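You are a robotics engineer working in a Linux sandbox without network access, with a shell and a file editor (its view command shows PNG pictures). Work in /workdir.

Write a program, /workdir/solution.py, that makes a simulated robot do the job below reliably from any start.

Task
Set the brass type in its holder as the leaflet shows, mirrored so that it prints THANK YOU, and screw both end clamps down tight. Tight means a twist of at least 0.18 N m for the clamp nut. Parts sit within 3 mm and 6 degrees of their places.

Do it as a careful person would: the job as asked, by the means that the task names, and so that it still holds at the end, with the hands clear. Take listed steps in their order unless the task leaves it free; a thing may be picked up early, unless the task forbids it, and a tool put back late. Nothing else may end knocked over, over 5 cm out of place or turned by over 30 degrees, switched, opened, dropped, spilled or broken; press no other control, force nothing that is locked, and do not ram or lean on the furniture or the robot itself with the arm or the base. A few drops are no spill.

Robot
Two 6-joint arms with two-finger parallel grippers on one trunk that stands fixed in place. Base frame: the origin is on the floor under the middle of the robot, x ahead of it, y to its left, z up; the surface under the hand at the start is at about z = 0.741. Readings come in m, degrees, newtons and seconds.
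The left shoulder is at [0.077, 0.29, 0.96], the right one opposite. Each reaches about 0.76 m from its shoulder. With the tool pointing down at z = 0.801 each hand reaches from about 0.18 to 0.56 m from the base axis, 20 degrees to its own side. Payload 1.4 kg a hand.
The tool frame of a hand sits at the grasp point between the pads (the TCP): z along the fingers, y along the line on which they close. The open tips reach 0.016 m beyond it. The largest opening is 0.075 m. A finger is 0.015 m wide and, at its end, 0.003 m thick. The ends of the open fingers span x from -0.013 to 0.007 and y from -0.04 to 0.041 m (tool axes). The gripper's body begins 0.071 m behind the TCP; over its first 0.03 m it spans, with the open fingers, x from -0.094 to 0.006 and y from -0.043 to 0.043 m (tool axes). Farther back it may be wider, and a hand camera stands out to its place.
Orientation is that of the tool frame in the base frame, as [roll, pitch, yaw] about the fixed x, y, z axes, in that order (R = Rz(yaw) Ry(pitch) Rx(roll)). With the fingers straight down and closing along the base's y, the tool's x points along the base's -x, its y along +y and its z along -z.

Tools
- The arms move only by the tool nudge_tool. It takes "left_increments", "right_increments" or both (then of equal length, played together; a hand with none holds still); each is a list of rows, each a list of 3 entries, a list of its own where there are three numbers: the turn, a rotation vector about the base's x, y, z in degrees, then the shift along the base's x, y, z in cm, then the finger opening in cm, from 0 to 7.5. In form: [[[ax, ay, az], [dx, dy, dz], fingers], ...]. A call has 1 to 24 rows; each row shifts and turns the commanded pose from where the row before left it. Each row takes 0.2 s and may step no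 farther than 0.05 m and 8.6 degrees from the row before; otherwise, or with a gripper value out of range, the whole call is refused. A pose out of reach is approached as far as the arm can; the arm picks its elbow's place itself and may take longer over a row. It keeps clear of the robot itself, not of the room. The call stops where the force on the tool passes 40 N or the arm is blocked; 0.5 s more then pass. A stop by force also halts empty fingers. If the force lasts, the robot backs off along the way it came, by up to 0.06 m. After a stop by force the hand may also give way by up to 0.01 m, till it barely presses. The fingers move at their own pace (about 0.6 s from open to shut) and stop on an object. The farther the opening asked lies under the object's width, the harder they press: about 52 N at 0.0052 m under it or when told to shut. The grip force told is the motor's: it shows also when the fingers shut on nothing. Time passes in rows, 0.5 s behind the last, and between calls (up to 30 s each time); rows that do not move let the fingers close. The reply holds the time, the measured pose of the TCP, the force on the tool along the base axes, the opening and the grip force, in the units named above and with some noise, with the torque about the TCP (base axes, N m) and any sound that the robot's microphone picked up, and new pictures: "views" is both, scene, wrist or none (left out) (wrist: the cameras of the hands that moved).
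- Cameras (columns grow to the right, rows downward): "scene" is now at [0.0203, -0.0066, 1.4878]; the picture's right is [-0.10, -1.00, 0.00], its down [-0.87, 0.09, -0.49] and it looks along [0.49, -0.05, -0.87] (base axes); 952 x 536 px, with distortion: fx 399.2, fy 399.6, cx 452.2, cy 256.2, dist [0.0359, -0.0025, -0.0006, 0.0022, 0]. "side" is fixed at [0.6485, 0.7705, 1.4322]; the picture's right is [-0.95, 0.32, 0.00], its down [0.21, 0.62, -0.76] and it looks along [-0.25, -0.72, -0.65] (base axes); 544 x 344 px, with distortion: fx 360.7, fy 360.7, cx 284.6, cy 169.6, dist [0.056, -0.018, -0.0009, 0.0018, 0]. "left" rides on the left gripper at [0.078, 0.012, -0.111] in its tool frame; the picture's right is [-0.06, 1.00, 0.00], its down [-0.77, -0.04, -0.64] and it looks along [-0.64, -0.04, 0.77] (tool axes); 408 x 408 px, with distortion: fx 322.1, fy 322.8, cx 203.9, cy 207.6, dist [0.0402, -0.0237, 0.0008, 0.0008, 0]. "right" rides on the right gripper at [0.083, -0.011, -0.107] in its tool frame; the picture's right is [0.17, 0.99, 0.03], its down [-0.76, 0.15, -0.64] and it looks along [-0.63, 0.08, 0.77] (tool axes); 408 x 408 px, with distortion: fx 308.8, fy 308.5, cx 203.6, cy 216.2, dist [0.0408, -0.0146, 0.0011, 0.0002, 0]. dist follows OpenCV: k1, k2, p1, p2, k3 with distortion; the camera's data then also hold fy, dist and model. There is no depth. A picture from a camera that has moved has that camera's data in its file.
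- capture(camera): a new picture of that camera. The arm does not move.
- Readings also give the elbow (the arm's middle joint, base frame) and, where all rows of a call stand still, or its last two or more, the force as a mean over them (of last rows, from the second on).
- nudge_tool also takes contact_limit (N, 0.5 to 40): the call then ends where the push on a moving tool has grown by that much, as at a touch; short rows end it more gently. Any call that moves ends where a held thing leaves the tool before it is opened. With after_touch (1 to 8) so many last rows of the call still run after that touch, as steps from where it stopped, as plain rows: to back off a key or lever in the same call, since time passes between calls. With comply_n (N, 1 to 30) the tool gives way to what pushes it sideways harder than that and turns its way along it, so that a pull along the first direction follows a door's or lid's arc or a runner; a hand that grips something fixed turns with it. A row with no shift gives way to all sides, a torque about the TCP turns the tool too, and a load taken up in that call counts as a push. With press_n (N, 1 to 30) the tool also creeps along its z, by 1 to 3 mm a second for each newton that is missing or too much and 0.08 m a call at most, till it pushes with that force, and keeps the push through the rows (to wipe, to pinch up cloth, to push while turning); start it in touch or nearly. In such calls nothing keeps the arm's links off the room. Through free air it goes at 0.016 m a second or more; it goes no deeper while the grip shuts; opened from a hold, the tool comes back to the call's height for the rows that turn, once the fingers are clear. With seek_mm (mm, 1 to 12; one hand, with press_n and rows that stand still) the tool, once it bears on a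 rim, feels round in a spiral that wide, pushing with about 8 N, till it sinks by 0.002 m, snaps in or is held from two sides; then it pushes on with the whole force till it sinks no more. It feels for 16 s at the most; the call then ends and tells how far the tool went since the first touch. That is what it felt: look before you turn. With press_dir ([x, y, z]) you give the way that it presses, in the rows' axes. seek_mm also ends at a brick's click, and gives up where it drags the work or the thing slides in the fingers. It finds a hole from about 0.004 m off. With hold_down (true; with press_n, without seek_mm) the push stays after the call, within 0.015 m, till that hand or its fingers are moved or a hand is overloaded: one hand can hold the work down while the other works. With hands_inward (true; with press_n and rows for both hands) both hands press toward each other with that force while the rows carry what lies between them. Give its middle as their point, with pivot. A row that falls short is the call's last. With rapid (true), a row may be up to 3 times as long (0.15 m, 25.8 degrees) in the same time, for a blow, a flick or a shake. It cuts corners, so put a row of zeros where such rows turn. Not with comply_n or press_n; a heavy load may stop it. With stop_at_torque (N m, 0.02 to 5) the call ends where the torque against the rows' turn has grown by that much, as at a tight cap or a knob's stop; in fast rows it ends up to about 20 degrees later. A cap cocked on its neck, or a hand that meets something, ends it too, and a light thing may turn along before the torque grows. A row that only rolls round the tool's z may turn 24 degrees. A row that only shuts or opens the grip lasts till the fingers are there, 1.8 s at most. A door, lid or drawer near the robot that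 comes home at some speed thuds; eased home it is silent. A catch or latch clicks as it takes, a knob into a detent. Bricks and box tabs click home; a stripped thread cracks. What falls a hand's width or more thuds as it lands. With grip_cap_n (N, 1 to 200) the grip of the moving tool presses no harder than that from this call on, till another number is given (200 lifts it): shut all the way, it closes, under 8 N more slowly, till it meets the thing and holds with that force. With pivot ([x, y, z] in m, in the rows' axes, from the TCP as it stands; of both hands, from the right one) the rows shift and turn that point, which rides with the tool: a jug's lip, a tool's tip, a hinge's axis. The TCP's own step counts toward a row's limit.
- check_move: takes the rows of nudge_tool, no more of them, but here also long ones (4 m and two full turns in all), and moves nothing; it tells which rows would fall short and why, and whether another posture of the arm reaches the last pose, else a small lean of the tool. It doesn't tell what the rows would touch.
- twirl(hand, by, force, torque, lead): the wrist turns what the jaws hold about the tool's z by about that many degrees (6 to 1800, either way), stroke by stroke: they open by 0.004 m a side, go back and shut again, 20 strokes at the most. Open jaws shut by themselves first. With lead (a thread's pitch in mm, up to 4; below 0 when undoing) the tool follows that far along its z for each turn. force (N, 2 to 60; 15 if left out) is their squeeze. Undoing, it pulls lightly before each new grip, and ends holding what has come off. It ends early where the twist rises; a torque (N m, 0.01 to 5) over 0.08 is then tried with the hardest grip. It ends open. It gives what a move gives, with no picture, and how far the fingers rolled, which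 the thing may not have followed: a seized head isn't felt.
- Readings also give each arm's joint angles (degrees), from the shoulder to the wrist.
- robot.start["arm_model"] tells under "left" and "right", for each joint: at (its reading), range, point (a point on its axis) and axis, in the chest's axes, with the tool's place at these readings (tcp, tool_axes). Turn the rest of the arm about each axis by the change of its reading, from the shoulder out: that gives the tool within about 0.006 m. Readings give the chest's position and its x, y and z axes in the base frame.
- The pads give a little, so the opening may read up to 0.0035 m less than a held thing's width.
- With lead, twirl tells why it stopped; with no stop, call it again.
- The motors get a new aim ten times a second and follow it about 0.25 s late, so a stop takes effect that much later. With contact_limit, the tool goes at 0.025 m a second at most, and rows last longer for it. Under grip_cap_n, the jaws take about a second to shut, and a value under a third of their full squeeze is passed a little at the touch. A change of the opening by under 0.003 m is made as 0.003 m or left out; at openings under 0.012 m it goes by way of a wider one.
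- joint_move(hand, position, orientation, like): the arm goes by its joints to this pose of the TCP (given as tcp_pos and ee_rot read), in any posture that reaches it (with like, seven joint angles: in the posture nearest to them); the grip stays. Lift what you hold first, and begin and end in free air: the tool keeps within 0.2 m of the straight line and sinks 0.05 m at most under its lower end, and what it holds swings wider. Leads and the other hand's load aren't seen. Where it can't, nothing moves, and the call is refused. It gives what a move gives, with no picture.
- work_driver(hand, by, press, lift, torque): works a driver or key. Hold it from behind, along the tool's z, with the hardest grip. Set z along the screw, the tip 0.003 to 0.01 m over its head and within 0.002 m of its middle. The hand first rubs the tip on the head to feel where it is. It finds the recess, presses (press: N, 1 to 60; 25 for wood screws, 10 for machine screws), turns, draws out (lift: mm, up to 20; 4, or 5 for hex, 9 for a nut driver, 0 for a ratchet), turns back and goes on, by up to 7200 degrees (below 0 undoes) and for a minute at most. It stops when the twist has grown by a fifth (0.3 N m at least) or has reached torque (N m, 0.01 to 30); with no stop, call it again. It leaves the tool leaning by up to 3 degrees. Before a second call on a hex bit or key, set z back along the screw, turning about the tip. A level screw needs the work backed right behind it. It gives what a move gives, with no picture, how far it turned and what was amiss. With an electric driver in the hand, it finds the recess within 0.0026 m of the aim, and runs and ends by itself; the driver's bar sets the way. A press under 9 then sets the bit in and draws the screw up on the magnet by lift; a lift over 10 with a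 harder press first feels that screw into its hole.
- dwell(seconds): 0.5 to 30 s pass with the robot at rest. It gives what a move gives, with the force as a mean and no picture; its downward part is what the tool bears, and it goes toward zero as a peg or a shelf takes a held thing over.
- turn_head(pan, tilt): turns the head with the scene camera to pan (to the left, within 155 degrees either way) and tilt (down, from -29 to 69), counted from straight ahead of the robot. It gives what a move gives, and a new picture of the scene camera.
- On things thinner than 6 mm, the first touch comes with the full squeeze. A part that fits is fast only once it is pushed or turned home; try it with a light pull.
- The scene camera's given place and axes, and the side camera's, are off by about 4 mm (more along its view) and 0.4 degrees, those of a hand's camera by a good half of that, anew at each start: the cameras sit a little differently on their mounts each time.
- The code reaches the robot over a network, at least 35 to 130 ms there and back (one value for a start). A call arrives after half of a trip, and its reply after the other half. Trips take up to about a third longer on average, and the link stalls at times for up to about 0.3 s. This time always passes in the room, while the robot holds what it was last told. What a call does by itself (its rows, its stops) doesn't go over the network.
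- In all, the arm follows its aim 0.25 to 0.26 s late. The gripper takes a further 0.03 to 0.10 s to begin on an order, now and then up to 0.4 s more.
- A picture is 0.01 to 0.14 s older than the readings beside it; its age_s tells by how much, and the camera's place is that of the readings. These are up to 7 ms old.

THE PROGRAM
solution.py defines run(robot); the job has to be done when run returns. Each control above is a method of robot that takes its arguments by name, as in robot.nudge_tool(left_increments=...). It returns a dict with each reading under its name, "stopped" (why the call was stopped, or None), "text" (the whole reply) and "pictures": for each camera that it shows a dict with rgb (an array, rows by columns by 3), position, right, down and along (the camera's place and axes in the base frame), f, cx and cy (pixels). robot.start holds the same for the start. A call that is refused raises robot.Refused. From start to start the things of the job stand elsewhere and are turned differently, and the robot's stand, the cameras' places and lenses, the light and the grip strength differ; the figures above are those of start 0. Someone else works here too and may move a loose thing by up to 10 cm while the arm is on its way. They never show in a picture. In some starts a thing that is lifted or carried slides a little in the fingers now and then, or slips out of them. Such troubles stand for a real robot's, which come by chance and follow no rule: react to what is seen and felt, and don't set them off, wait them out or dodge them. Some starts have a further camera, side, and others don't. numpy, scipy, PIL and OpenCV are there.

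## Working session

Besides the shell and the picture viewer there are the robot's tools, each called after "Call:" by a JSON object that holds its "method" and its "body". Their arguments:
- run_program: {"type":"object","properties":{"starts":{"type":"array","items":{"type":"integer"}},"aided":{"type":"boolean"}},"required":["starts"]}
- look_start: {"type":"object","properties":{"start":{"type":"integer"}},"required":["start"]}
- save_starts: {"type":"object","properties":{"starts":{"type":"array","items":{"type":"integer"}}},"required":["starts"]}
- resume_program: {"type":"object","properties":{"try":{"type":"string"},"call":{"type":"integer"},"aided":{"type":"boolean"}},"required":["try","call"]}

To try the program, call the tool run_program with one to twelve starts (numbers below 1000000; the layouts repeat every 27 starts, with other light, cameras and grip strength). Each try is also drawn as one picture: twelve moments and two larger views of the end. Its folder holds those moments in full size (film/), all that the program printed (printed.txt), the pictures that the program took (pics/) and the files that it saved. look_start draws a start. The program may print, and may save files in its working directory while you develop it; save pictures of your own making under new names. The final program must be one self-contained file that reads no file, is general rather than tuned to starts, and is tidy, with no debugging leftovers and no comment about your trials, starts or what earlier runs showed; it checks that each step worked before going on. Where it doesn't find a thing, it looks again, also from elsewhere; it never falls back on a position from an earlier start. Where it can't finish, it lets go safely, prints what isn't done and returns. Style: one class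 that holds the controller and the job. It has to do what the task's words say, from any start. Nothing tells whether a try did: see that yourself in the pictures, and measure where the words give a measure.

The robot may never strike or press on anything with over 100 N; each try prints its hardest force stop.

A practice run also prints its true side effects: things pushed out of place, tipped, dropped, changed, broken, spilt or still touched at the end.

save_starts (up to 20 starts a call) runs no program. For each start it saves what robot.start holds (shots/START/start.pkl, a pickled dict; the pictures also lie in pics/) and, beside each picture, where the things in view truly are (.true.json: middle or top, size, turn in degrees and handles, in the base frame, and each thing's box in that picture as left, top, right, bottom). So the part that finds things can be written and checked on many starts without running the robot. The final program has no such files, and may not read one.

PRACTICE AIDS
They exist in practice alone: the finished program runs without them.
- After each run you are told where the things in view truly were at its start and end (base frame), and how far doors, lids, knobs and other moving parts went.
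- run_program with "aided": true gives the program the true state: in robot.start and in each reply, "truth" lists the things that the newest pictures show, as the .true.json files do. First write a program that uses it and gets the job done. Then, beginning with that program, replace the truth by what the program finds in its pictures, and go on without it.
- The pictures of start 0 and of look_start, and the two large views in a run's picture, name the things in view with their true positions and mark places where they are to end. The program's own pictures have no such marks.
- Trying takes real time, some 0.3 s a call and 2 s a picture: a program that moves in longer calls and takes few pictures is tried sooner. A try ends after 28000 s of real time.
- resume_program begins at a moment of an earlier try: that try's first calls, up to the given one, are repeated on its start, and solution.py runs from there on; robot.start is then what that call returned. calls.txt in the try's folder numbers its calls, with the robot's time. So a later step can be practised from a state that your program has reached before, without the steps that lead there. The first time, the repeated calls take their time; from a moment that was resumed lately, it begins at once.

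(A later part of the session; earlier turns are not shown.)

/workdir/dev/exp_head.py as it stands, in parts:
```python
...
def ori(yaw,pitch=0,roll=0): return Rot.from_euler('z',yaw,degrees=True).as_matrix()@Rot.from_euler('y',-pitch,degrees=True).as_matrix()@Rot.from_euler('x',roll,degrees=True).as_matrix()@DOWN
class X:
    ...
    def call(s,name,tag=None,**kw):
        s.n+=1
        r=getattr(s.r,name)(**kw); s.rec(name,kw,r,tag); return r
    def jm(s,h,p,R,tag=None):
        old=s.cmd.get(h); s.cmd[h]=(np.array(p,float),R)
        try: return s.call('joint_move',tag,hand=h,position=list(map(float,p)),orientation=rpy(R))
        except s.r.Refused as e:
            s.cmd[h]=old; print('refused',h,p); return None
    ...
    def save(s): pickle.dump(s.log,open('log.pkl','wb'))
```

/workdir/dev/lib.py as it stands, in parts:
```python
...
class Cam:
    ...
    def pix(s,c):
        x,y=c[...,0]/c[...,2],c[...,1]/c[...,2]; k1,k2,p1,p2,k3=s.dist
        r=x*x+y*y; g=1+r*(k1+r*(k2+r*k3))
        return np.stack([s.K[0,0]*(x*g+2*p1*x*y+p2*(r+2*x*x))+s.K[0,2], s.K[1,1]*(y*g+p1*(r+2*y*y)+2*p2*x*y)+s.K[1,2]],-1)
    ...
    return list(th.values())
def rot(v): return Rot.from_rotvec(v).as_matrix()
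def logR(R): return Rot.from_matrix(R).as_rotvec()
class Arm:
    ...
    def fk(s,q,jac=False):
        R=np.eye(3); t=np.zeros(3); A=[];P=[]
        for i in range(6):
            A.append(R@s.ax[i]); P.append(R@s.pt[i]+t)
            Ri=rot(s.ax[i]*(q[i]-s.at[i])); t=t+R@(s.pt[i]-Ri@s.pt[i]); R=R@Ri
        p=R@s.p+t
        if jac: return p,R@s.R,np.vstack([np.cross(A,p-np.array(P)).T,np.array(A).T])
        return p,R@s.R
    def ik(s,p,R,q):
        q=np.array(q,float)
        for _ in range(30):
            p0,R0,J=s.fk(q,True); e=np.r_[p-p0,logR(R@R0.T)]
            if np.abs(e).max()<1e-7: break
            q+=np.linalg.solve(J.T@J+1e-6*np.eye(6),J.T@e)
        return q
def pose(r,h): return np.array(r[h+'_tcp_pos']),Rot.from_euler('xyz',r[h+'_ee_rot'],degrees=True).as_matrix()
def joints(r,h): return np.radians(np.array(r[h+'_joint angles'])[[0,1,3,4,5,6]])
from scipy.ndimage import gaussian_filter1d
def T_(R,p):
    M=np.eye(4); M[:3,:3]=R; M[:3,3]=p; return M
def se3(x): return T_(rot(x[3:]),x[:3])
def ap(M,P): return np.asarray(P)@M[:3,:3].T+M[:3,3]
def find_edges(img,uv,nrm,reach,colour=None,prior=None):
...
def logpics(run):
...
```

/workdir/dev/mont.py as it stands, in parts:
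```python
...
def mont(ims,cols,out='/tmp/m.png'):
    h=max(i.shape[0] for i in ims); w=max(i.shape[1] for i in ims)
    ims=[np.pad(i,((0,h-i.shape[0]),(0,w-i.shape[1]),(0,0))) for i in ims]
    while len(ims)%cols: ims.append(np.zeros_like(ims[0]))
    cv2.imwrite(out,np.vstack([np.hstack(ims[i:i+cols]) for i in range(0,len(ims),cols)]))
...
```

View /tmp/m.png

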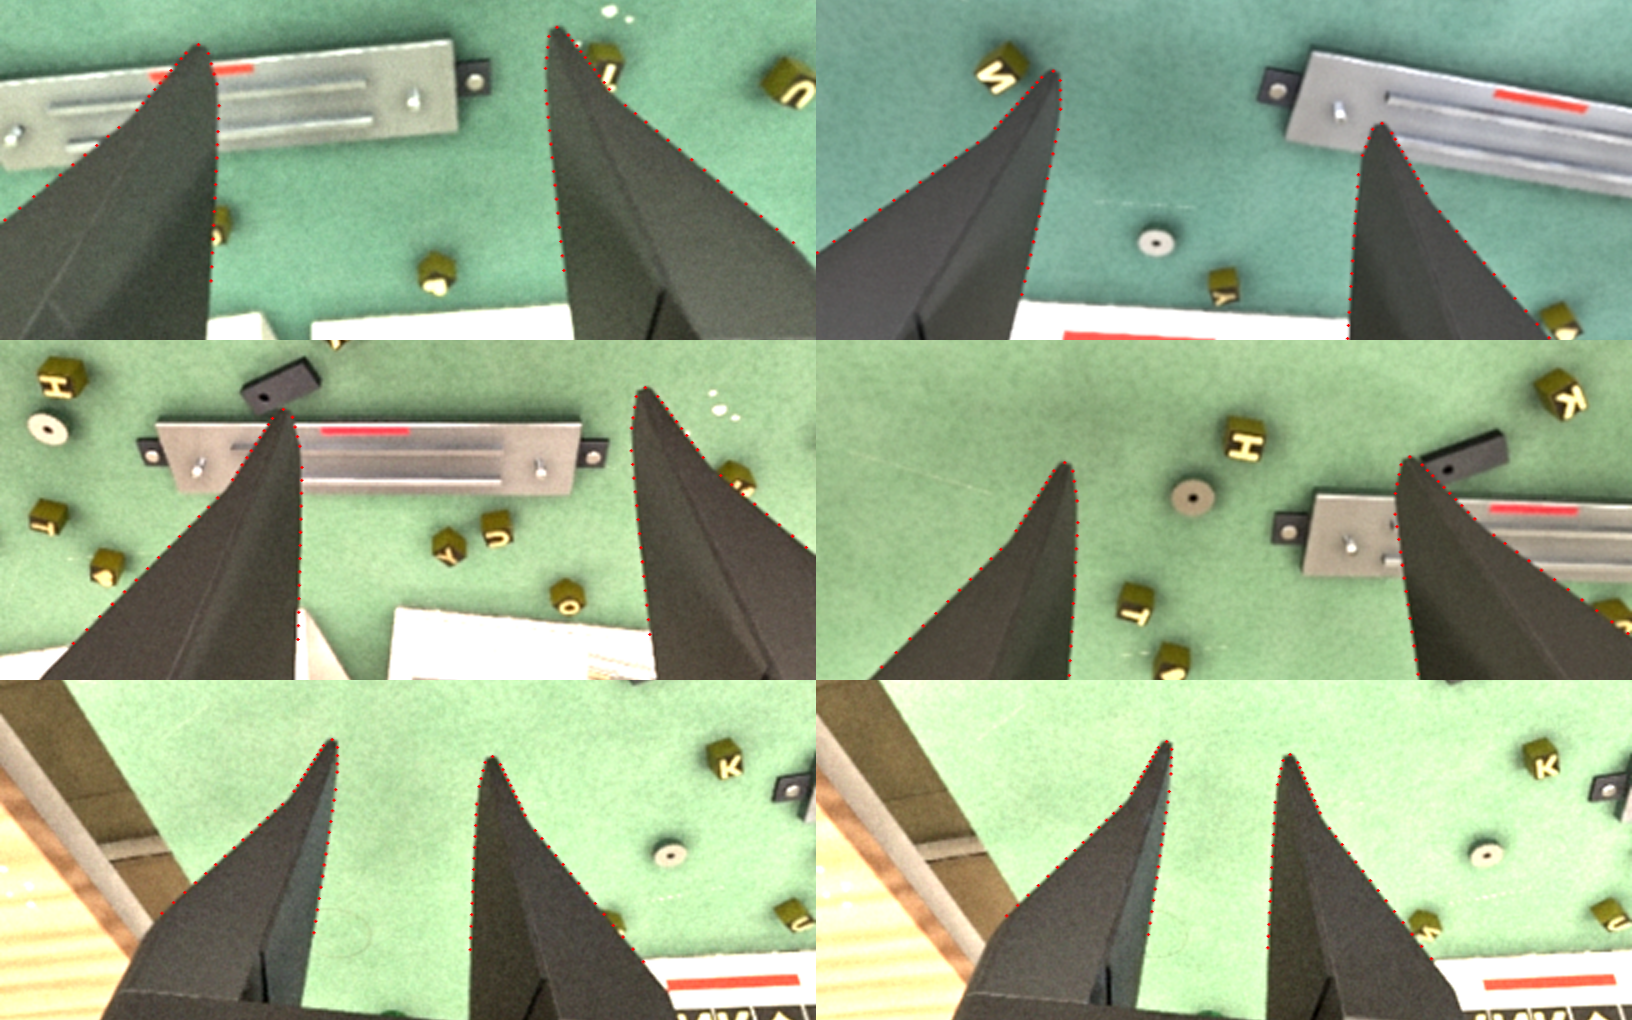

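```bash
cd /workdir; cat >> dev/lib.py <<'E'
from scipy.spatial import ConvexHull
FING=np.array([[-43.8,1.4,-28.8],[-6.9,-.1,14.4],[5.7,.3,15.8],[5.8,2.9,14],[5.9,7.4,-12.2],[6.05,26.25,-57.6]])*1e-3
def hull(P): return ConvexHull(P).equations
def boxpts(x0,x1,y0,y1,z0,z1): return np.array([[x,y,z] for x in (x0,x1) for y in (y0,y1) for z in (z0,z1)])
def grip_solids(w):
    a=np.array([[-7,0,16],[6,0,16],[6,3,15],[-7,3,15],[6,7.6,-12],[6,0,-12],[-30,0,-12],[-30,7.6,-12]])*1e-3
    b=np.array([[6,7.6,-12],[6,0,-12],[-30,0,-12],[-30,7.6,-12],[6,27,-58],[6,0,-58],[-70,0,-58],[-70,27,-58],[6,27,-90],[6,0,-90]])*1e-3
    return [hull((p+[0,w/2,0])*[1,s,1]) for p in (a,b) for s in (1,-1)]+[hull(boxpts(-.1,.007,-.08,.08,-.12,-.055))]
def hidden(eye,P,planes,grow):
    a=planes[:,:3]@eye+planes[:,3]-grow; b=P@planes[:,:3].T+planes[:,3]-grow
    with np.errstate(divide='ignore',invalid='ignore'): t=a/(a-b)
    t0=np.where((a>0)&(b<=0),t,np.where((a>0)&(b>0),2,0)).max(1); t1=np.where((a<=0)&(b>0),t,1).min(1)
    return t0<t1
E
cat > dev/fit_holder.py <<'E'
import sys; sys.path.insert(0,'/workdir/dev')
from lib import *; from mont import mont
from scipy.optimize import least_squares
from scipy.sparse import lil_matrix
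xf,GF=pickle.load(open('dev/finger.pkl','rb'))
names='L W T sl s0 s1 rl ri ro rh tl tw th'.split()
g0=np.array([.145,.033,.010,.029,.024,.031,.093,.0113,.0155,.005,.168,.012,.003])
def model(g):
    L,W,T,sl,s0,s1,rl,ri,ro,rh,tl,tw,th=g; E=[]   # holder frame: x along row (to the left), y toward robot, z=0 on plate top
    def seg(a,b,n,k):
        a,b=np.array(a,float),np.array(b,float); t=((np.arange(n)+1)/(n+1))[:,None]; E.append(np.c_[a+t*(b-a),np.tile((b-a)/np.linalg.norm(b-a),(n,1)),np.full(n,k)])
    for s in (1,-1):
        seg((-L,s*W,0),(L,s*W,0),50,0); seg((s*L,-W,0),(s*L,W,0),16,1)
        seg((-L,s*W,-T),(L,s*W,-T),30,2)
        seg((s*sl,s0,0),(s*sl,s1,0),2,3)
        seg((-rl,s*ri,rh),(rl,s*ri,rh),20,4); seg((-rl,s*ro,rh),(rl,s*ro,rh),20,5)
        seg((-rl,s*ri,0),(rl,s*ri,0),20,6); seg((-rl,s*ro,0),(rl,s*ro,0),20,7)
        for u in (1,-1):
            seg((u*rl,s*ri,rh),(u*rl,s*ro,rh),1,8); seg((u*rl,s*ri,0),(u*rl,s*ro,0),1,8)
            seg((u*L,s*tw,th-T),(u*tl,s*tw,th-T),3,9)
        seg((s*tl,-tw,th-T),(s*tl,tw,th-T),4,10)
    seg((-sl,s0,0),(sl,s0,0),14,11); seg((-sl,s1,0),(sl,s1,0),14,12)
    E=np.vstack(E); return E[:,:3],E[:,3:6],E[:,6].astype(int)
def solids(g):
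    L,W,T,sl,s0,s1,rl,ri,ro,rh,tl,tw,th=g
    return [hull(boxpts(-L,L,-W,W,-T,0)),hull(boxpts(-rl,rl,ri,ro,0,rh)),hull(boxpts(-rl,rl,-ro,-ri,0,rh))]
V=[]
for s,(hx,hy,hyaw) in ((0,(.443,.012,-1.2)),(2,(.479,-.034,-1.1))):
    z=.741 if s==0 else .7413
    H=T_(rot([0,0,np.radians(hyaw+90)]),[hx,hy,z+.01])
    for e,c,cam,f in logpics(f'005_start{s}')[1]:
        if e['tag']=='pic':
            i,M=GF[(s,c)]; M=M@se3(xf[36+6*i:42+6*i]); p,R=pose(e['r'],c)
            Tr=T_(cam.R,cam.p)@np.linalg.inv(GF[(s,c)][1])
            V.append(dict(cam=cam,M=M,T0=np.linalg.inv(H)@T_(R,p),img=cam.rgb.astype(np.float32),s=s,c=c,f=f,r=e['r'],cmd=e['cmd'],H=H,x=np.zeros(6)))
GS=grip_solids(.075)
def proj(v,x,P): return v['cam'].pix(ap(np.linalg.inv(v['T0']@se3(x)@v['M']),P))
def observe(v,g,reach,kinds):
    P,Q,K=model(g); Tt=v['T0']@se3(v['x']); eye=(Tt@v['M'])[:3,3]; uv=proj(v,v['x'],P)
    ok=np.isin(K,kinds)&(uv>4).all(1)&(uv<403).all(1)&(ap(np.linalg.inv(Tt@v['M']),P)[:,2]>.03)&(np.linalg.norm(ap(np.linalg.inv(Tt@v['M']),P)[:,:2],axis=1)<1.3*ap(np.linalg.inv(Tt@v['M']),P)[:,2])
    for S in solids(g): ok&=~hidden(eye,P,S,-.0001)
    for S in GS: ok&=~hidden(v['M'][:3,3],ap(np.linalg.inv(Tt),P),S,.002)
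    t=proj(v,v['x'],P+Q*1e-4)-uv; t/=np.linalg.norm(t,axis=1)[:,None]; n=np.c_[t[:,1],-t[:,0]]
    img=v['img']
    if reach>6: img=np.dstack([np.clip(np.log((img[...,1]+8)/(img[...,0]+8)),-.6,.5)*200]*3)
    off,a=find_edges(img,uv,n,reach)
    return uv+off[:,None]*n,n,ok*(a>4)*np.minimum(a/12,1)
def rob(r,c): return np.sign(r)*c*np.sqrt(np.log1p((r/c)**2))
sig=np.array([.008]*3+[.06]*3)
def single(v,g,reaches,kinds):
    P=model(g)[0]
    for reach in reaches:
        q,n,w=observe(v,g,reach,kinds)
        v['x']=least_squares(lambda x:np.r_[rob(((proj(v,x,P)-q)*n).sum(1),reach/4)*w/(reach/4),(x-v['xp'])/sig*3],v['x'],x_scale=sig,max_nfev=10).x
g=g0.copy(); last={}
for v in V:
    v['x']=last.get((v['s'],v['c']),np.zeros(6)); v['xp']=v['x'].copy(); single(v,g,(30,20,12,8,5),[0,1,3,11,12]); last[(v['s'],v['c'])]=v['x']
for reach,kinds in ((6,[0,1,3,11,12]),(5,[0,1,3,11,12]),(4,[0,1,2,3,9,10,11,12]),(3,range(13)),(2,range(13)),(2,range(13)),(1.5,range(13))):
    obs=[observe(v,g,reach,list(kinds)) for v in V]; m=len(obs[0][0]); ng=len(g)
    def res(x):
        P=model(x[:ng])[0]
        return np.concatenate([rob(((proj(v,x[ng+6*j:ng+6*j+6],P)-q)*n).sum(1),reach/4)*w/.5 for j,(v,(q,n,w)) in enumerate(zip(V,obs))]+[(x[:ng]-g0)/.003,x[ng:]/np.tile(sig,len(V))])
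    x=np.concatenate([g]+[v['x'] for v in V]); S=lil_matrix((m*len(V)+len(x),len(x)))
    for j in range(len(V)): S[j*m:j*m+m,:ng]=1; S[j*m:j*m+m,ng+6*j:ng+6*j+6]=1
    for j in range(len(x)): S[m*len(V)+j,j]=1
    r=least_squares(res,x,jac_sparsity=S,x_scale='jac',max_nfev=8,tr_options=dict(maxiter=400)); g=r.x[:ng]
    for j,v in enumerate(V): v['x']=r.x[ng+6*j:ng+6*j+6]
    print(reach,dict(zip(names,(g*1e3).round(2).tolist())))
K=model(g)[2]; Rr=r.fun[:m*len(V)].reshape(-1,m)*.5; Wt=np.array([o[2] for o in obs])
print([(k,round(float(np.median(np.abs(Rr[:,K==k][Wt[:,K==k]>0]))),2),int((Wt[:,K==k]>0).sum())) for k in range(13)])
for v in V: del v['img']
pickle.dump((g,V),open('dev/holder.pkl','wb'))
ims=[]
for j in (0,10,30,33,54,56,65,83):
    v=V[j]; i=v['cam'].rgb[:,:,::-1].copy()
    for u in proj(v,v['x'],model(g)[0])[obs[j][2]>0]: cv2.circle(i,tuple(np.round(u*16).astype(int)),10,(255,0,255),-1,cv2.LINE_AA,4)
    ims.append(i[:300])
mont(ims,4)
for v in V[:27]+V[81:]: print(v['s'],v['c'],(v['x'][:3]*1e3).round(1),np.degrees(v['x'][3:]).round(2))
E
time python3 dev/fit_holder.py
```

```text
6 {'L': 144.4, 'W': 31.44, 'T': 10.0, 'sl': 29.91, 's0': 24.05, 's1': 31.39, 'rl': 93.0, 'ri': 11.3, 'ro': 15.5, 'rh': 5.0, 'tl': 168.0, 'tw': 12.0, 'th': 3.0}
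5 {'L': 144.43, 'W': 31.4, 'T': 10.0, 'sl': 29.93, 's0': 24.04, 's1': 31.49, 'rl': 93.0, 'ri': 11.3, 'ro': 15.5, 'rh': 5.0, 'tl': 168.0, 'tw': 12.0, 'th': 3.0}
4 {'L': 144.73, 'W': 31.25, 'T': 9.86, 'sl': 29.94, 's0': 23.94, 's1': 31.39, 'rl': 93.0, 'ri': 11.3, 'ro': 15.5, 'rh': 5.0, 'tl': 167.39, 'tw': 12.27, 'th': 2.37}
3 {'L': 144.25, 'W': 31.35, 'T': 10.28, 'sl': 29.83, 's0': 24.07, 's1': 31.5, 'rl': 93.11, 'ri': 11.76, 'ro': 15.81, 'rh': 7.51, 'tl': 166.89, 'tw': 12.42, 'th': 2.55}
2 {'L': 144.22, 'W': 31.34, 'T': 10.68, 'sl': 29.86, 's0': 24.05, 's1': 31.46, 'rl': 93.39, 'ri': 11.79, 'ro': 15.85, 'rh': 8.47, 'tl': 166.88, 'tw': 12.44, 'th': 2.93}
2 {'L': 144.21, 'W': 31.34, 'T': 10.7, 'sl': 29.86, 's0': 24.04, 's1': 31.45, 'rl': 93.42, 'ri': 11.79, 'ro': 15.84, 'rh': 8.62, 'tl': 166.87, 'tw': 12.44, 'th': 2.92}
1.5 {'L': 144.17, 'W': 31.33, 'T': 10.78, 'sl': 29.85, 's0': 24.03, 's1': 31.43, 'rl': 93.41, 'ri': 11.78, 'ro': 15.86, 'rh': 8.66, 'tl': 166.81, 'tw': 12.44, 'th': 3.03}
[(0, 0.12, 6691), (1, 0.12, 1153), (2, 0.23, 1323), (3, 0.12, 363), (4, 0.14, 3096), (5, 0.14, 2973), (6, 0.53, 1947), (7, 0.39, 1303), (8, 0.18, 368), (9, 0.17, 337), (10, 0.15, 224), (11, 0.16, 1246), (12, 0.07, 1311)]
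0 left [0.8 5.  4.2] [1.25 1.78 3.56]
0 left [5.2 7.1 4.9] [1.43 1.65 3.31]
0 left [9.4 6.  5.9] [1.74 2.26 2.69]
0 left [1.3 5.1 4.2] [1.97 2.01 3.45]
0 left [1.7 4.7 2.6] [-0.93  2.    3.36]
0 left [2.4 1.1 4.2] [-1.21  1.91  3.87]
0 left [0.1 3.4 4.1] [-1.77  1.05  3.78]
0 left [-0.5  1.6  3.7] [-2.05  0.2   3.83]
0 left [0.9 0.9 3.2] [-2.03 -0.37  3.9 ]
0 left [-2.5  0.8  4.6] [-1.45 -1.38  3.37]
0 left [-1.9  6.2  6.9] [-2.01  1.85  3.99]
0 left [5.2 5.8 9.8] [-0.17  2.7   4.01]
0 left [3.9 4.3 5.4] [0.85 2.15 3.81]
0 left [ 0.4  1.4 -1.3] [-1.76  3.24  3.35]
0 left [3.3 5.2 4.9] [1.35 1.82 3.22]
0 left [2.1 3.7 4.2] [0.33 2.26 3.4 ]
0 left [3.6 5.2 4.2] [1.27 1.96 3.37]
0 left [3.8 5.8 4.8] [1.31 2.18 3.34]
0 left [1.3 4.  4. ] [0.99 1.75 3.53]
0 left [0.9 3.9 4.1] [1.03 1.74 3.42]
0 left [3.8 5.4 5.1] [1.48 1.75 3.19]
0 left [3.8 5.9 4.3] [1.04 1.95 3.39]
0 left [1.2 4.5 5.2] [1.63 2.05 3.5 ]
0 left [1.5 4.3 4.4] [1.35 1.81 3.47]
0 left [3.1 5.9 4.1] [1.21 1.93 3.28]
0 left [3.8 5.4 4.2] [1.45 1.87 3.2 ]
0 left [3.3 5.3 4.2] [0.86 1.86 3.21]
2 right [-2.5  3.1  2.7] [-1.23  2.06 -0.35]
2 right [ 1.3 -0.8  3.8] [-1.51  1.67 -0.1 ]
2 right [ 5.9 -0.9  5.4] [-1.6   2.19  0.59]
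2 right [-2.3  2.8  3.9] [-1.61  1.86 -0.28]
2 right [1.  1.  3.1] [-0.44  1.91 -0.11]
2 right [1.8 3.  3.6] [ 0.54  2.   -0.37]
2 right [3.7 1.7 4.1] [ 1.35  1.92 -0.53]
2 right [5.7 1.  4.6] [ 2.02  0.73 -0.35]
2 right [ 6.2 -3.2  4.3] [ 1.67 -0.2  -0.6 ]
2 right [ 1.8 -4.3  4.3] [ 1.22 -1.18 -0.19]
2 right [14.9  2.9 -8.4] [ 0.08 -1.57 -1.54]
2 right [11.6  1.3 -0.4] [ 1.93  1.43 -1.12]
2 right [0.5 3.  4.3] [-1.23  1.96 -0.47]
2 right [-3.8  1.8  2.8] [-0.44  2.31  0.1 ]
2 right [0.  2.2 3.8] [-1.28  2.07 -0.09]
2 right [-1.2  2.8  3.9] [-0.72  1.78 -0.09]
2 right [-1.2  2.4  2.7] [-1.18  2.39 -0.14]
2 right [-0.6  1.2  3.3] [-1.73  2.43 -0.02]
2 right [-2.4  2.5  2.8] [-1.3   1.59 -0.31]
2 right [-2.6  3.9  2.8] [-0.48  2.07 -0.39]
2 right [-0.3  1.9  4.1] [-1.56  2.16 -0.08]
2 right [0.4 1.  2.6] [-0.95  1.65 -0.15]
2 right [-2.8  2.2  3.8] [-1.98  2.39 -0.31]
2 right [-2.9  3.1  2.8] [-1.73  2.46 -0.24]
2 right [-0.7  1.6  2.7] [-1.25  2.35 -0.04]
2 right [0.3 2.1 2.9] [-1.14  2.15 -0.01]
2 right [-0.7  1.1  3.5] [-1.48  2.11 -0.02]
real	0m30.085s
user	0m43.122s
sys	0m0.519s
```

View /tmp/m.png

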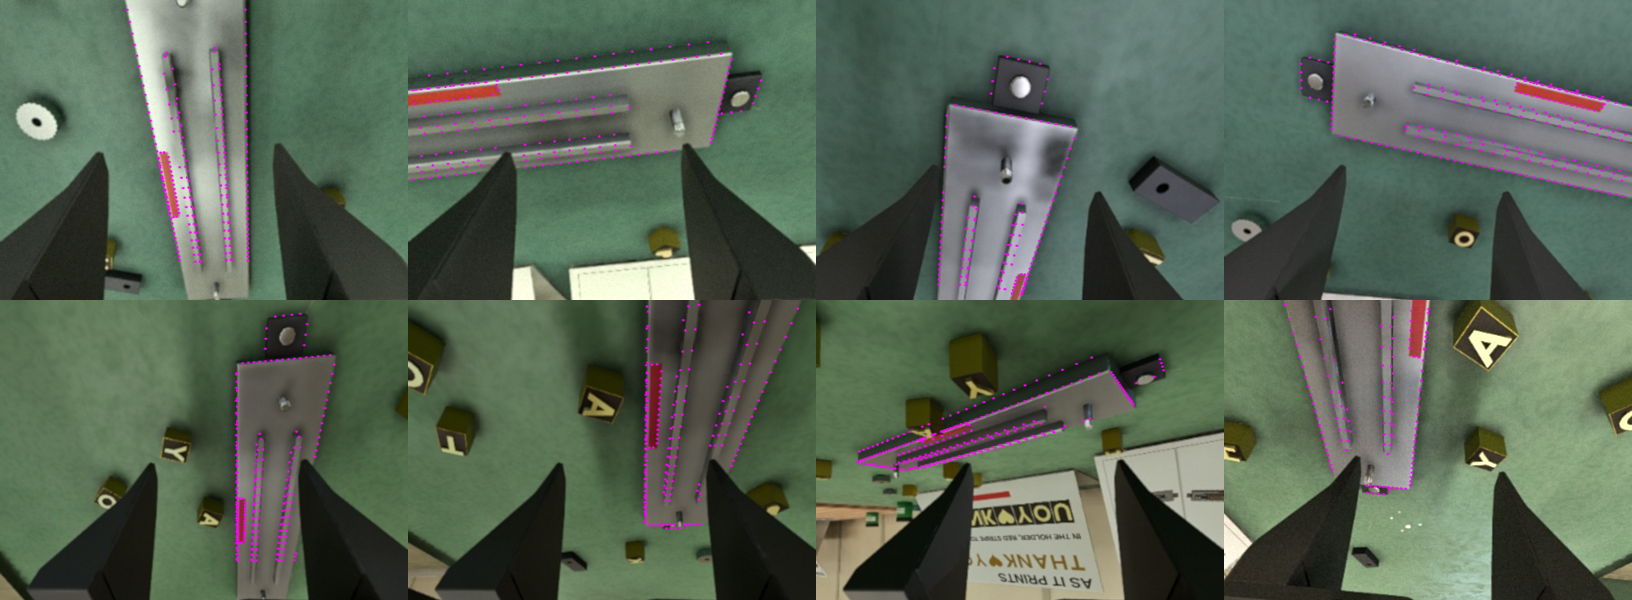

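```bash
cd /workdir; python3 - <<'E'
import sys; sys.path.insert(0,'dev')
from lib import *
from scipy.optimize import least_squares
g,V=pickle.load(open('dev/holder.pkl','rb'))
import matplotlib
E
python3 - <<'E'
import sys; sys.path.insert(0,'dev')
from lib import *
from scipy.optimize import least_squares
g,V=pickle.load(open('dev/holder.pkl','rb'))
for s in (0,2):
    L=pickle.load(open(f'runs/005_start{s}/log.pkl','rb'))
    print([ (e['r']['right_width'],e['r']['t']) for e in L[-6:]])
    A={h:Arm(L[0]['r']['arm_model'][h],L[0]['r']['chest position']) for h in ('left','right')}
    W=[v for v in V if v['s']==s]
    for v in W:
        v['q']=A[v['c']].ik(*pose(v['r'],v['c']),joints(v['r'],v['c'])); v['qc']=A[v['c']].ik(*v['cmd'][v['c']],v['q'])
        v['T']=v['H']@v['T0']@se3(v['x'])
    def dq(x):
        D=T_(rot([0,0,x[3]]),x[:3]+W[0]['H'][:3,3])@T_(np.eye(3),-W[0]['H'][:3,3]); o=[]
        for v in W:
            T=D@v['T']; o.append(A[v['c']].ik(T[:3,3],T[:3,:3],v['q'])-v['q'])
        return np.degrees(o)
    def res(x):
        d=dq(x).reshape(2,-1,6); return np.r_[(d-np.median(d,1)[:,None]).ravel(),d.mean(1).ravel()*.1]
    r=least_squares(res,np.zeros(4),x_scale=[.001,.001,.001,.01],diff_step=None,loss='soft_l1',f_scale=.3,max_nfev=15); print(r.x)
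    d=dq(r.x)
    for k in range(2): print('median',np.median(d[27*k:27*k+27],0).round(2),'std',d[27*k:27*k+27].std(0).round(2))
    if s==0:
        for v,x in zip(W[:27],d): print(v['c'][0],np.degrees(v['q']).round(0),x.round(2),np.degrees(v['qc']-v['q']).round(1))
    else:
        for v,x in zip(W[27:],d[27:]): print(v['c'][0],np.degrees(v['q']).round(0),x.round(2),np.degrees(v['qc']-v['q']).round(1))
E
```

```text
[(0.075, 222.5), (0.05, 224.3), (0.04, 226.0), (0.03, 227.6), (0.021, 229.3), (0.0, 231.1)]
[-0.0076  0.0005  0.0182  0.011 ]
median [ 0.46 -0.13 -2.73  4.9   0.93 -2.39] std [0.36 0.8  1.2  0.98 0.54 0.35]
median [-0.83 -1.91  0.52  3.07 -1.45 -2.52] std [0.61 0.94 1.24 0.95 1.08 0.32]
l [ 35.  47.  69.  63.  90. -55.] [ 0.55  0.21 -3.31  5.13  0.78 -2.39] [-0.2  1.2 -0.8  0.6  0.5 -0.4]
l [ 40.  60.  50.  69.  89. -50.] [-0.16  0.9  -4.44  5.69  0.38 -2.86] [ 0.1  0.7  0.3 -0.1  0.6  0.1]
l [ 40.  55.  60.  52.  75. -48.] [-0.17  0.72 -3.77  5.82  0.68 -2.94] [ 0.2 -0.8  0.4 -0.4 -0.5  0.2]
l [ 33.  50.  77.  54.  89. -57.] [ 0.44  0.21 -3.33  5.85  0.63 -2.4 ] [-0.3 -1.   0.1  0.3  0.7 -0.4]
l [ 33.  61.  40.  79.  90. -27.] [ 0.68 -0.44 -2.35  4.13  1.75 -2.04] [ 0.2  1.5 -2.2  1.3  0.4  0.4]
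l [31. 64. 33. 82. 90.  0.] [ 0.98  0.05 -2.97  4.82  1.22 -2.24] [-0.3  1.3 -1.5  0.8  0.2  0.4]
l [29. 63. 38. 80. 90. 28.] [ 0.67 -0.03 -2.9   4.66  1.06 -2.47] [-0.4 -1.1 -0.2  0.   0.2  0.3]
l [22. 51. 60. 70. 90. 52.] [ 0.75 -0.51 -2.28  4.51  1.1  -2.44] [-0.1 -1.2  0.2 -0.2  0.1  0.3]
l [19. 44. 73. 64. 90. 78.] [ 0.75 -0.55 -2.5   4.95  0.77 -2.5 ] [-0.2 -1.2  0.6 -0.5 -0.   0.4]
l [ 23.  42.  75.  63.  90. 108.] [ 0.33 -0.81 -1.95  4.55  0.86 -2.4 ] [ 0.3 -0.9  0.1 -0.2  0.   0.2]
l [ 32.  35.  98.  32. 100.  31.] [ 0.23 -0.2  -3.06  6.06  1.04 -2.64] [ 0.2 -1.4  1.1 -0.8  0.2 -0.3]
l [ 32.  21. 130. -15.  92.   2.] [ 0.46 -1.44 -2.27  6.45  0.9  -3.1 ] [-0.3 -0.8  0.7 -0.9 -0.6 -0.3]
l [ 38.  36.  90.  41.  99. -52.] [ 0.46 -0.59 -2.14  4.9   1.44 -2.41] [ 0.3  0.8 -0.7  0.3  0.5 -0.6]
l [ 32.  64.  41.  85.  83. -58.] [ 1.68 -3.64  2.86  0.73  3.33 -1.06] [-0.3  3.3 -6.   6.7 -1.  -0.6]
l [ 35.  47.  70.  61.  90. -55.] [ 0.26 -0.03 -2.73  4.89  0.78 -2.32] [ 0.1  0.7 -1.8  2.1  0.   0.1]
l [ 35.  45.  62.  73.  90. -55.] [ 0.84 -0.31 -2.2   4.07  1.67 -1.91] [ 0.1  0.9 -3.7  2.7  0.1 -0. ]
l [ 35.  46.  71.  61.  90. -55.] [ 0.3  -0.02 -2.91  5.08  0.94 -2.43] [-0.   2.6 -2.6  2.2  0.1 -0.2]
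l [ 36.  44.  77.  59.  90. -54.] [ 0.32  0.02 -2.76  5.06  1.01 -2.38] [ 0.1  0.1 -1.8  1.6  0.1  0. ]
l [ 35.  46.  71.  61.  90. -55.] [ 0.63 -0.36 -2.42  4.59  0.93 -2.26] [-0.5  2.7 -3.1  2.8  0.1 -0.4]
l [ 34.  50.  65.  64.  90. -56.] [ 0.61 -0.22 -2.57  4.61  0.92 -2.17] [-0.3  2.8 -4.6  3.5  0.  -0.5]
l [ 34.  48.  71.  62.  90. -55.] [ 0.14 -0.08 -2.55  4.83  0.62 -2.42] [ 0.3 -0.2 -2.2  1.8  0.   0. ]
l [ 37.  49.  66.  63.  90. -53.] [ 0.25  0.06 -3.03  4.94  1.   -2.5 ] [-0.   2.5 -3.2  2.9  0.2 -0.1]
l [ 35.  48.  71.  62.  90. -55.] [ 0.54  0.45 -3.4   5.46  0.73 -2.31] [-0.6 -0.1 -2.5  2.   0.1 -0.6]
l [ 33.  45.  76.  59.  90. -57.] [ 0.54 -0.26 -2.42  4.8   0.8  -2.29] [-0.4  0.5 -2.3  2.   0.  -0.6]
l [ 35.  45.  72.  61.  90. -55.] [ 0.29  0.07 -3.08  5.1   0.95 -2.34] [ 0.2  2.8 -3.8  2.9  0.1  0.1]
l [ 35.  47.  74.  57.  90. -55.] [ 0.19 -0.13 -2.76  5.14  0.77 -2.37] [ 0.2  2.5 -3.   2.4  0.   0.1]
l [ 35.  47.  72.  61.  90. -55.] [ 0.37 -0.54 -1.97  4.27  1.06 -2.19] [ 0.2  1.3 -3.8  2.7  0.1  0.1]
[(0.0749, 224.7), (0.0499, 226.4), (0.04, 228.2), (0.0301, 230.0), (0.0211, 231.8), (0.0, 233.5)]
[-0.0055 -0.0136  0.022  -0.008 ]
median [ 1.78 -2.38 -0.28  1.4   0.69 -1.11] std [0.56 1.57 2.08 1.47 0.8  0.33]
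median [-0.45 -2.01 -0.24  4.5   0.88 -0.14] std [0.39 1.37 1.56 1.02 0.43 0.29]
r [ 35.  47.  68.  64.  90. -55.] [-0.1  -1.95 -0.6   4.75  0.98  0.01] [-0.3  0.7  0.6 -0.5  0.2 -0.3]
r [ 40.  59.  52.  69.  90. -50.] [-0.86 -1.75 -0.52  4.51  0.32 -0.52] [ 0.2  1.  -0.9  0.5  0.3  0.3]
r [ 40.  55.  60.  52.  75. -48.] [-1.   -1.61 -0.68  5.16  0.47 -0.65] [ 0.2 -0.8  0.  -0.2 -0.3  0.4]
r [ 33.  50.  77.  54.  90. -57.] [-0.32 -2.23  0.1   4.5   0.69 -0.14] [-0.2 -1.2  0.5 -0.   0.5 -0.2]
r [ 33.  62.  38.  80.  90. -27.] [-0.76 -1.94 -0.24  4.09  0.49 -0.41] [ 0.3  0.7 -0.4  0.4  0.2  0.4]
r [31. 64. 33. 82. 90.  0.] [-0.47 -1.8  -0.37  4.17  0.53 -0.37] [-0.2  1.4 -1.6  1.1  0.3  0.4]
r [29. 64. 37. 81. 90. 28.] [-0.56 -1.66 -0.46  4.44  0.31 -0.63] [-0.3 -1.6  1.3 -1.   0.3  0.4]
r [22. 51. 60. 70. 90. 52.] [-0.38 -2.01 -0.14  4.19  0.68 -0.26] [-0.2 -1.2  0.7 -0.6 -0.1  0.4]
r [19. 44. 73. 64. 90. 78.] [-0.48 -2.84  0.77  3.67  0.55 -0.61] [-0.3 -1.   0.3 -0.3 -0.1  0.4]
r [ 23.  43.  75.  63.  90. 108.] [-0.63 -2.92  0.69  3.76  0.75 -0.36] [ 0.4 -1.   0.3 -0.1  0.1  0.3]
r [ 32.  34.  98.  32. 100.  32.] [ 1.13 -7.97  6.5   0.45  1.34 -0.24] [ 0.3 -1.1  0.6 -0.5  0.2 -0.6]
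r [ 32.  21. 130. -16.  92.   1.] [ 0.13 -5.61  2.59  4.52  2.31 -0.61] [-0.4 -0.7  0.5 -0.5 -0.5 -0.2]
r [ 38.  37.  90.  41.  99. -53.] [-0.51 -2.38 -0.2   4.76  0.81 -0.18] [ 0.3  0.7 -0.4  0.4  0.6 -0.2]
r [ 32.  63.  41.  86.  83. -59.] [ 0.14 -2.53  0.97  3.11  1.62  0.51] [-0.4  3.7 -6.4  5.4 -0.8 -0.4]
r [ 35.  48.  70.  62.  90. -55.] [-0.46 -2.13 -0.03  4.39  0.98 -0.06] [ 0.   0.3 -1.5  1.6 -0.3  0.1]
r [ 35.  45.  62.  73.  90. -55.] [-0.26 -2.24  0.11  3.73  1.04  0.13] [-0.   0.7 -3.7  2.9 -0.3  0.1]
r [ 35.  46.  70.  62.  90. -55.] [-0.21 -1.78 -0.9   5.02  1.29  0.15] [-0.   2.2 -1.9  1.6 -0.3 -0. ]
r [ 36.  45.  77.  59.  90. -54.] [-0.46 -1.39 -1.43  5.65  0.94  0.02] [ 0.1 -0.4 -1.7  1.2 -0.3  0.1]
r [ 35.  46.  71.  61.  90. -55.] [-0.32 -2.1  -0.54  4.61  0.56 -0.15] [-0.5  2.4 -2.8  2.7 -0.3 -0.4]
r [ 34.  51.  63.  64.  90. -56.] [ 0.08 -2.86  1.12  3.31  1.45  0.18] [-0.3  2.2 -3.4  2.8 -0.4 -0.5]
r [ 35.  48.  70.  62.  90. -55.] [-0.5  -1.77 -0.54  4.83  0.88 -0.09] [ 0.2 -0.3 -2.   1.7 -0.3  0. ]
r [ 37.  49.  66.  64.  90. -53.] [-0.6  -2.46  0.2   3.99  0.76 -0.27] [-0.   2.1 -2.9  2.5 -0.3  0.1]
r [ 35.  48.  71.  62.  90. -55.] [-0.21 -0.99 -1.91  5.9   0.8  -0.01] [-0.5 -0.2 -2.2  1.7 -0.3 -0.5]
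r [ 33.  45.  75.  60.  90. -57.] [-0.08 -1.41 -1.51  5.73  1.09  0.18] [-0.4  0.3 -1.6  1.5 -0.3 -0.6]
r [ 35.  46.  71.  61.  90. -55.] [-0.34 -1.69 -1.1   5.16  1.22  0.12] [ 0.1  2.2 -2.9  2.5 -0.3  0.1]
r [ 35.  48.  72.  58.  90. -55.] [-0.45 -2.31  0.04  4.45  1.12  0.03] [ 0.1  2.  -1.7  1.6 -0.3  0. ]
r [ 35.  47.  72.  61.  90. -55.] [-0.51 -1.62 -1.01  5.05  0.89 -0.03] [ 0.   0.8 -3.2  2.3 -0.4  0. ]Traceback (most recent call last):
  File "<stdin>", line 5, in <module>
ModuleNotFoundError: No module named 'matplotlib'
```

```bash
cd /workdir; python3 - <<'E'
import sys; sys.path.insert(0,'dev')
from lib import *
from exp_head import ori
L=pickle.load(open('runs/005_start0/log.pkl','rb'))
base=set(L[5]['r'].keys()); print(base)
for e in L:
    x={k:v for k,v in e['r'].items() if k not in base and 'mean' not in k and k not in ('arm_model',)}
    if (x or e['r']['stopped']) and e['n']>150 and e['n']<190: print(e['n'],e['r']['stopped'],x)
A=Arm(L[0]['r']['arm_model']['left'])
# true wrist geometry
q=np.radians([0,0,90,90,90,0]); print(A.fk(q))
def feas(p,R,q0):
    q=A.ik(p,R,q0); p1,R1=A.fk(q)
    return np.linalg.norm(p1-p)<2e-4 and np.linalg.norm(logR(R1@R.T))<2e-3 and (q>A.lim[:,0]+.02).all() and (q<A.lim[:,1]-.02).all() and q[2]>np.radians(22),q
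print('max radial reach of finger tips (z=0.748); rows pitch, cols yaw from radial')
yaws=[0,30,45,60,75,90,105,120,135,150,180]; print('     ',yaws)
for pitch in (-45,-30,-15,0,10,20,30,40,50):
    o=[]
    for yaw in yaws:
        best=0; R=ori(yaw,pitch); q0=np.radians([0,45,75,60,90,min(yaw,110)])
        for r in np.arange(.36,.76,.005):
            ok,q=feas(np.array([.06+r,.3,.748])-R[:,2]*.016,R,q0)
            if ok: best=r; q0=q
            elif best: break
        o.append(round(float(best),3))
    print(pitch,o)
E
python3 - <<'E'
import cv2
a=cv2.imread('/workdir/runs/005_start2/film/09_176s.png') 
import glob
fs=sorted(glob.glob('/workdir/runs/005_start2/film/*.png')); print([(f[-12:],cv2.imread(f).shape) for f in fs][:2], cv2.imread('/workdir/runs/005_start2/film.png').shape)
E
```

```text
{'left_width', 'head pan, tilt', 'right_joint angles', 'pictures', 'left_wrist_torque', 'text', 'right_width', 'right_force', 'chest axes', 'left_finger_force', 'left_ee_rot', "left joints allow a turn about the tool's z of", 't', 'truth', 'left_elbow', 'right_ee_rot', 'left_tcp_pos', 'right_finger_force', 'right_tcp_pos', 'left_joint angles', 'stopped', 'right_wrist_torque', 'chest position', 'left_force', 'right_elbow'}
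(array([0.2809, 0.3   , 1.0437]), array([[-1.    , -0.0001, -0.    ],
       [-0.0001,  1.    , -0.    ],
       [ 0.    , -0.    , -1.    ]]))
max radial reach of finger tips (z=0.748); rows pitch, cols yaw from radial
      [0, 30, 45, 60, 75, 90, 105, 120, 135, 150, 180]
-45 [0.0, 0.0, 0.0, 0.36, 0.415, 0.485, 0.545, 0.61, 0.0, 0.0, 0.0]
-30 [0.0, 0.365, 0.385, 0.42, 0.465, 0.505, 0.55, 0.6, 0.0, 0.0, 0.0]
-15 [0.42, 0.435, 0.45, 0.47, 0.495, 0.52, 0.55, 0.58, 0.0, 0.0, 0.0]
0 [0.485, 0.49, 0.5, 0.505, 0.515, 0.53, 0.54, 0.55, 0.0, 0.0, 0.0]
10 [0.53, 0.53, 0.53, 0.53, 0.53, 0.53, 0.53, 0.0, 0.0, 0.0, 0.0]
20 [0.575, 0.57, 0.565, 0.555, 0.54, 0.53, 0.515, 0.0, 0.0, 0.0, 0.0]
30 [0.62, 0.61, 0.595, 0.575, 0.55, 0.525, 0.5, 0.0, 0.0, 0.0, 0.0]
40 [0.665, 0.645, 0.62, 0.59, 0.555, 0.515, 0.0, 0.0, 0.0, 0.0, 0.0]
50 [0.7, 0.68, 0.65, 0.61, 0.555, 0.5, 0.0, 0.0, 0.0, 0.0, 0.0]
[('lm/00_0s.png', (400, 640, 3)), ('m/01_14s.png', (400, 640, 3))] (1000, 1280, 3)[ WARN:0@0.007] global loadsave.cpp:275 findDecoder imread_('/workdir/runs/005_start2/film/09_176s.png'): can't open/read file: check file path/integrity
```

View /workdir/runs/005_start2/film.png

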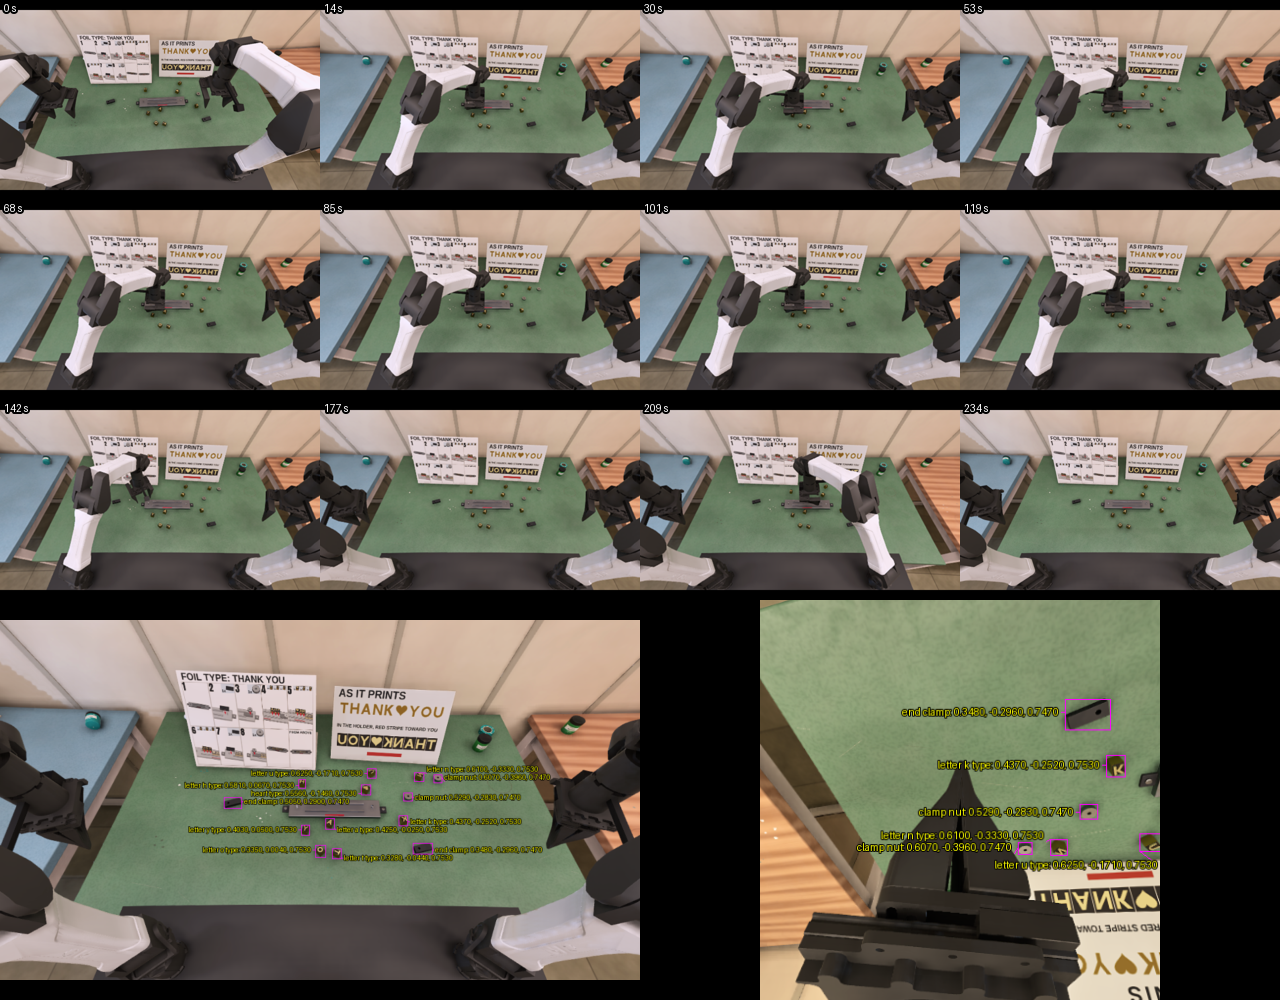

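```bash
cd /workdir; python3 - <<'E'
src=open('dev/lib.py').read()
a=src.index('def rot(v)'); b=src.index('from scipy.ndimage')
open('dev/exp_arm.py','w').write(src[a:b]+'''
def feas(A,p,R,h):
    sg=1 if h=='left' else -1
    az=np.arctan2(p[1]-.3*sg,p[0]-.06); yaw=np.arctan2(-R[1,0],-R[0,0]); d=(yaw-az+np.pi)%(2*np.pi)-np.pi
    q=A.ik(p,R,[-sg*az,.8,1.3,1.0,1.57,sg*d]); p1,R1=A.fk(q)
    ok=np.linalg.norm(p1-p)<2e-4 and np.linalg.norm(logR(R1@R.T))<2e-3 and (q>A.lim[:,0]+.03).all() and (q<A.lim[:,1]-.03).all() and q[2]>np.radians(28)
    return q if ok else None
def glide(x,A,h,p,R,**kw):
    p0,R0=x.cmd[h]; q0=A.ik(p0,R0,joints(x.log[-1]['r'],h)); q1=feas(A,p,R,h)
    for n in range(1,80):
        P=[A.fk(q0+(q1-q0)*k/n) for k in range(n+1)]
        rows=[[np.degrees(logR(b[1]@a[1].T)).tolist(),((b[0]-a[0])*100).tolist(),x.w[h]] for a,b in zip(P,P[1:])]
        if all(np.linalg.norm(r[0])<8 and np.linalg.norm(r[1])<4 for r in rows): break
    rows+=[[[0,0,0],[0,0,0],x.w[h]]]; x.cmd[h]=(np.array(p),R)
    while len(rows)>24:
        x.call('nudge_tool','via',**{h+'_increments':rows[:24]}); rows=rows[24:]
    return x.call('nudge_tool',kw.pop('tag',None),**{h+'_increments':rows},**kw)
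''')
E
cat dev/exp_head.py dev/exp_arm.py > solution.py; cat >> solution.py <<'E'
def run(robot):
    x=X(robot); A={h:Arm(robot.start['arm_model'][h]) for h in ('left','right')}
    x.jm('right',[0.25,-0.45,1.0],ori(-20)); x.jm('left',[0.25,0.45,1.0],ori(20))
    T=[t for t in x.call('turn_head',pan=0,tilt=58)['truth'] if t['size'][0]<.1]
    rng=np.random.default_rng(int(T[0]['centre'][0]*1000)); z=T[0]['foot_top_z'][0]
    mid=np.mean([t['centre'] for t in T],0)
    for h,sg in (('left',1),('right',-1)):
        for yaw,pit in ((-80,15),(-30,10),(20,10)):
            p=np.array([.45,.06*sg,z+.11]); R=ori(sg*yaw,pit)
            if feas(A[h],p,R,h) is not None: glide(x,A[h],h,p,R,views='wrist',tag='holder')
        for t in sorted([t for t in T if t['centre'][1]*sg>-.02],key=lambda t:np.arctan2(t['centre'][1]*sg-.3,t['centre'][0])):
            c=np.array(t['centre']); az=np.degrees(np.arctan2(c[1]-.3*sg,c[0]-.06)); done=0
            for k in range(60):
                R=ori(az+rng.uniform(-60,60),rng.uniform(0,5+k*.8)); d=(.075,.055)[done]
                p=c-R@np.array([rng.uniform(-.005,.035),rng.uniform(-.01,.01),d])
                if p[2]<z+.055 or feas(A[h],p,R,h) is None or (p+R@[.08,0,-.11])[2]<z+.07 or (p+R@[-.1,0,-.07])[0]>mid[0]+.19: continue
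                glide(x,A[h],h,p,R,views='wrist',tag=t); done+=1
                if done==2: break
        glide(x,A[h],h,np.array([0.25,sg*0.45,.95]),ori(sg*20))
    x.save()
E
```

```text
(no output)
```

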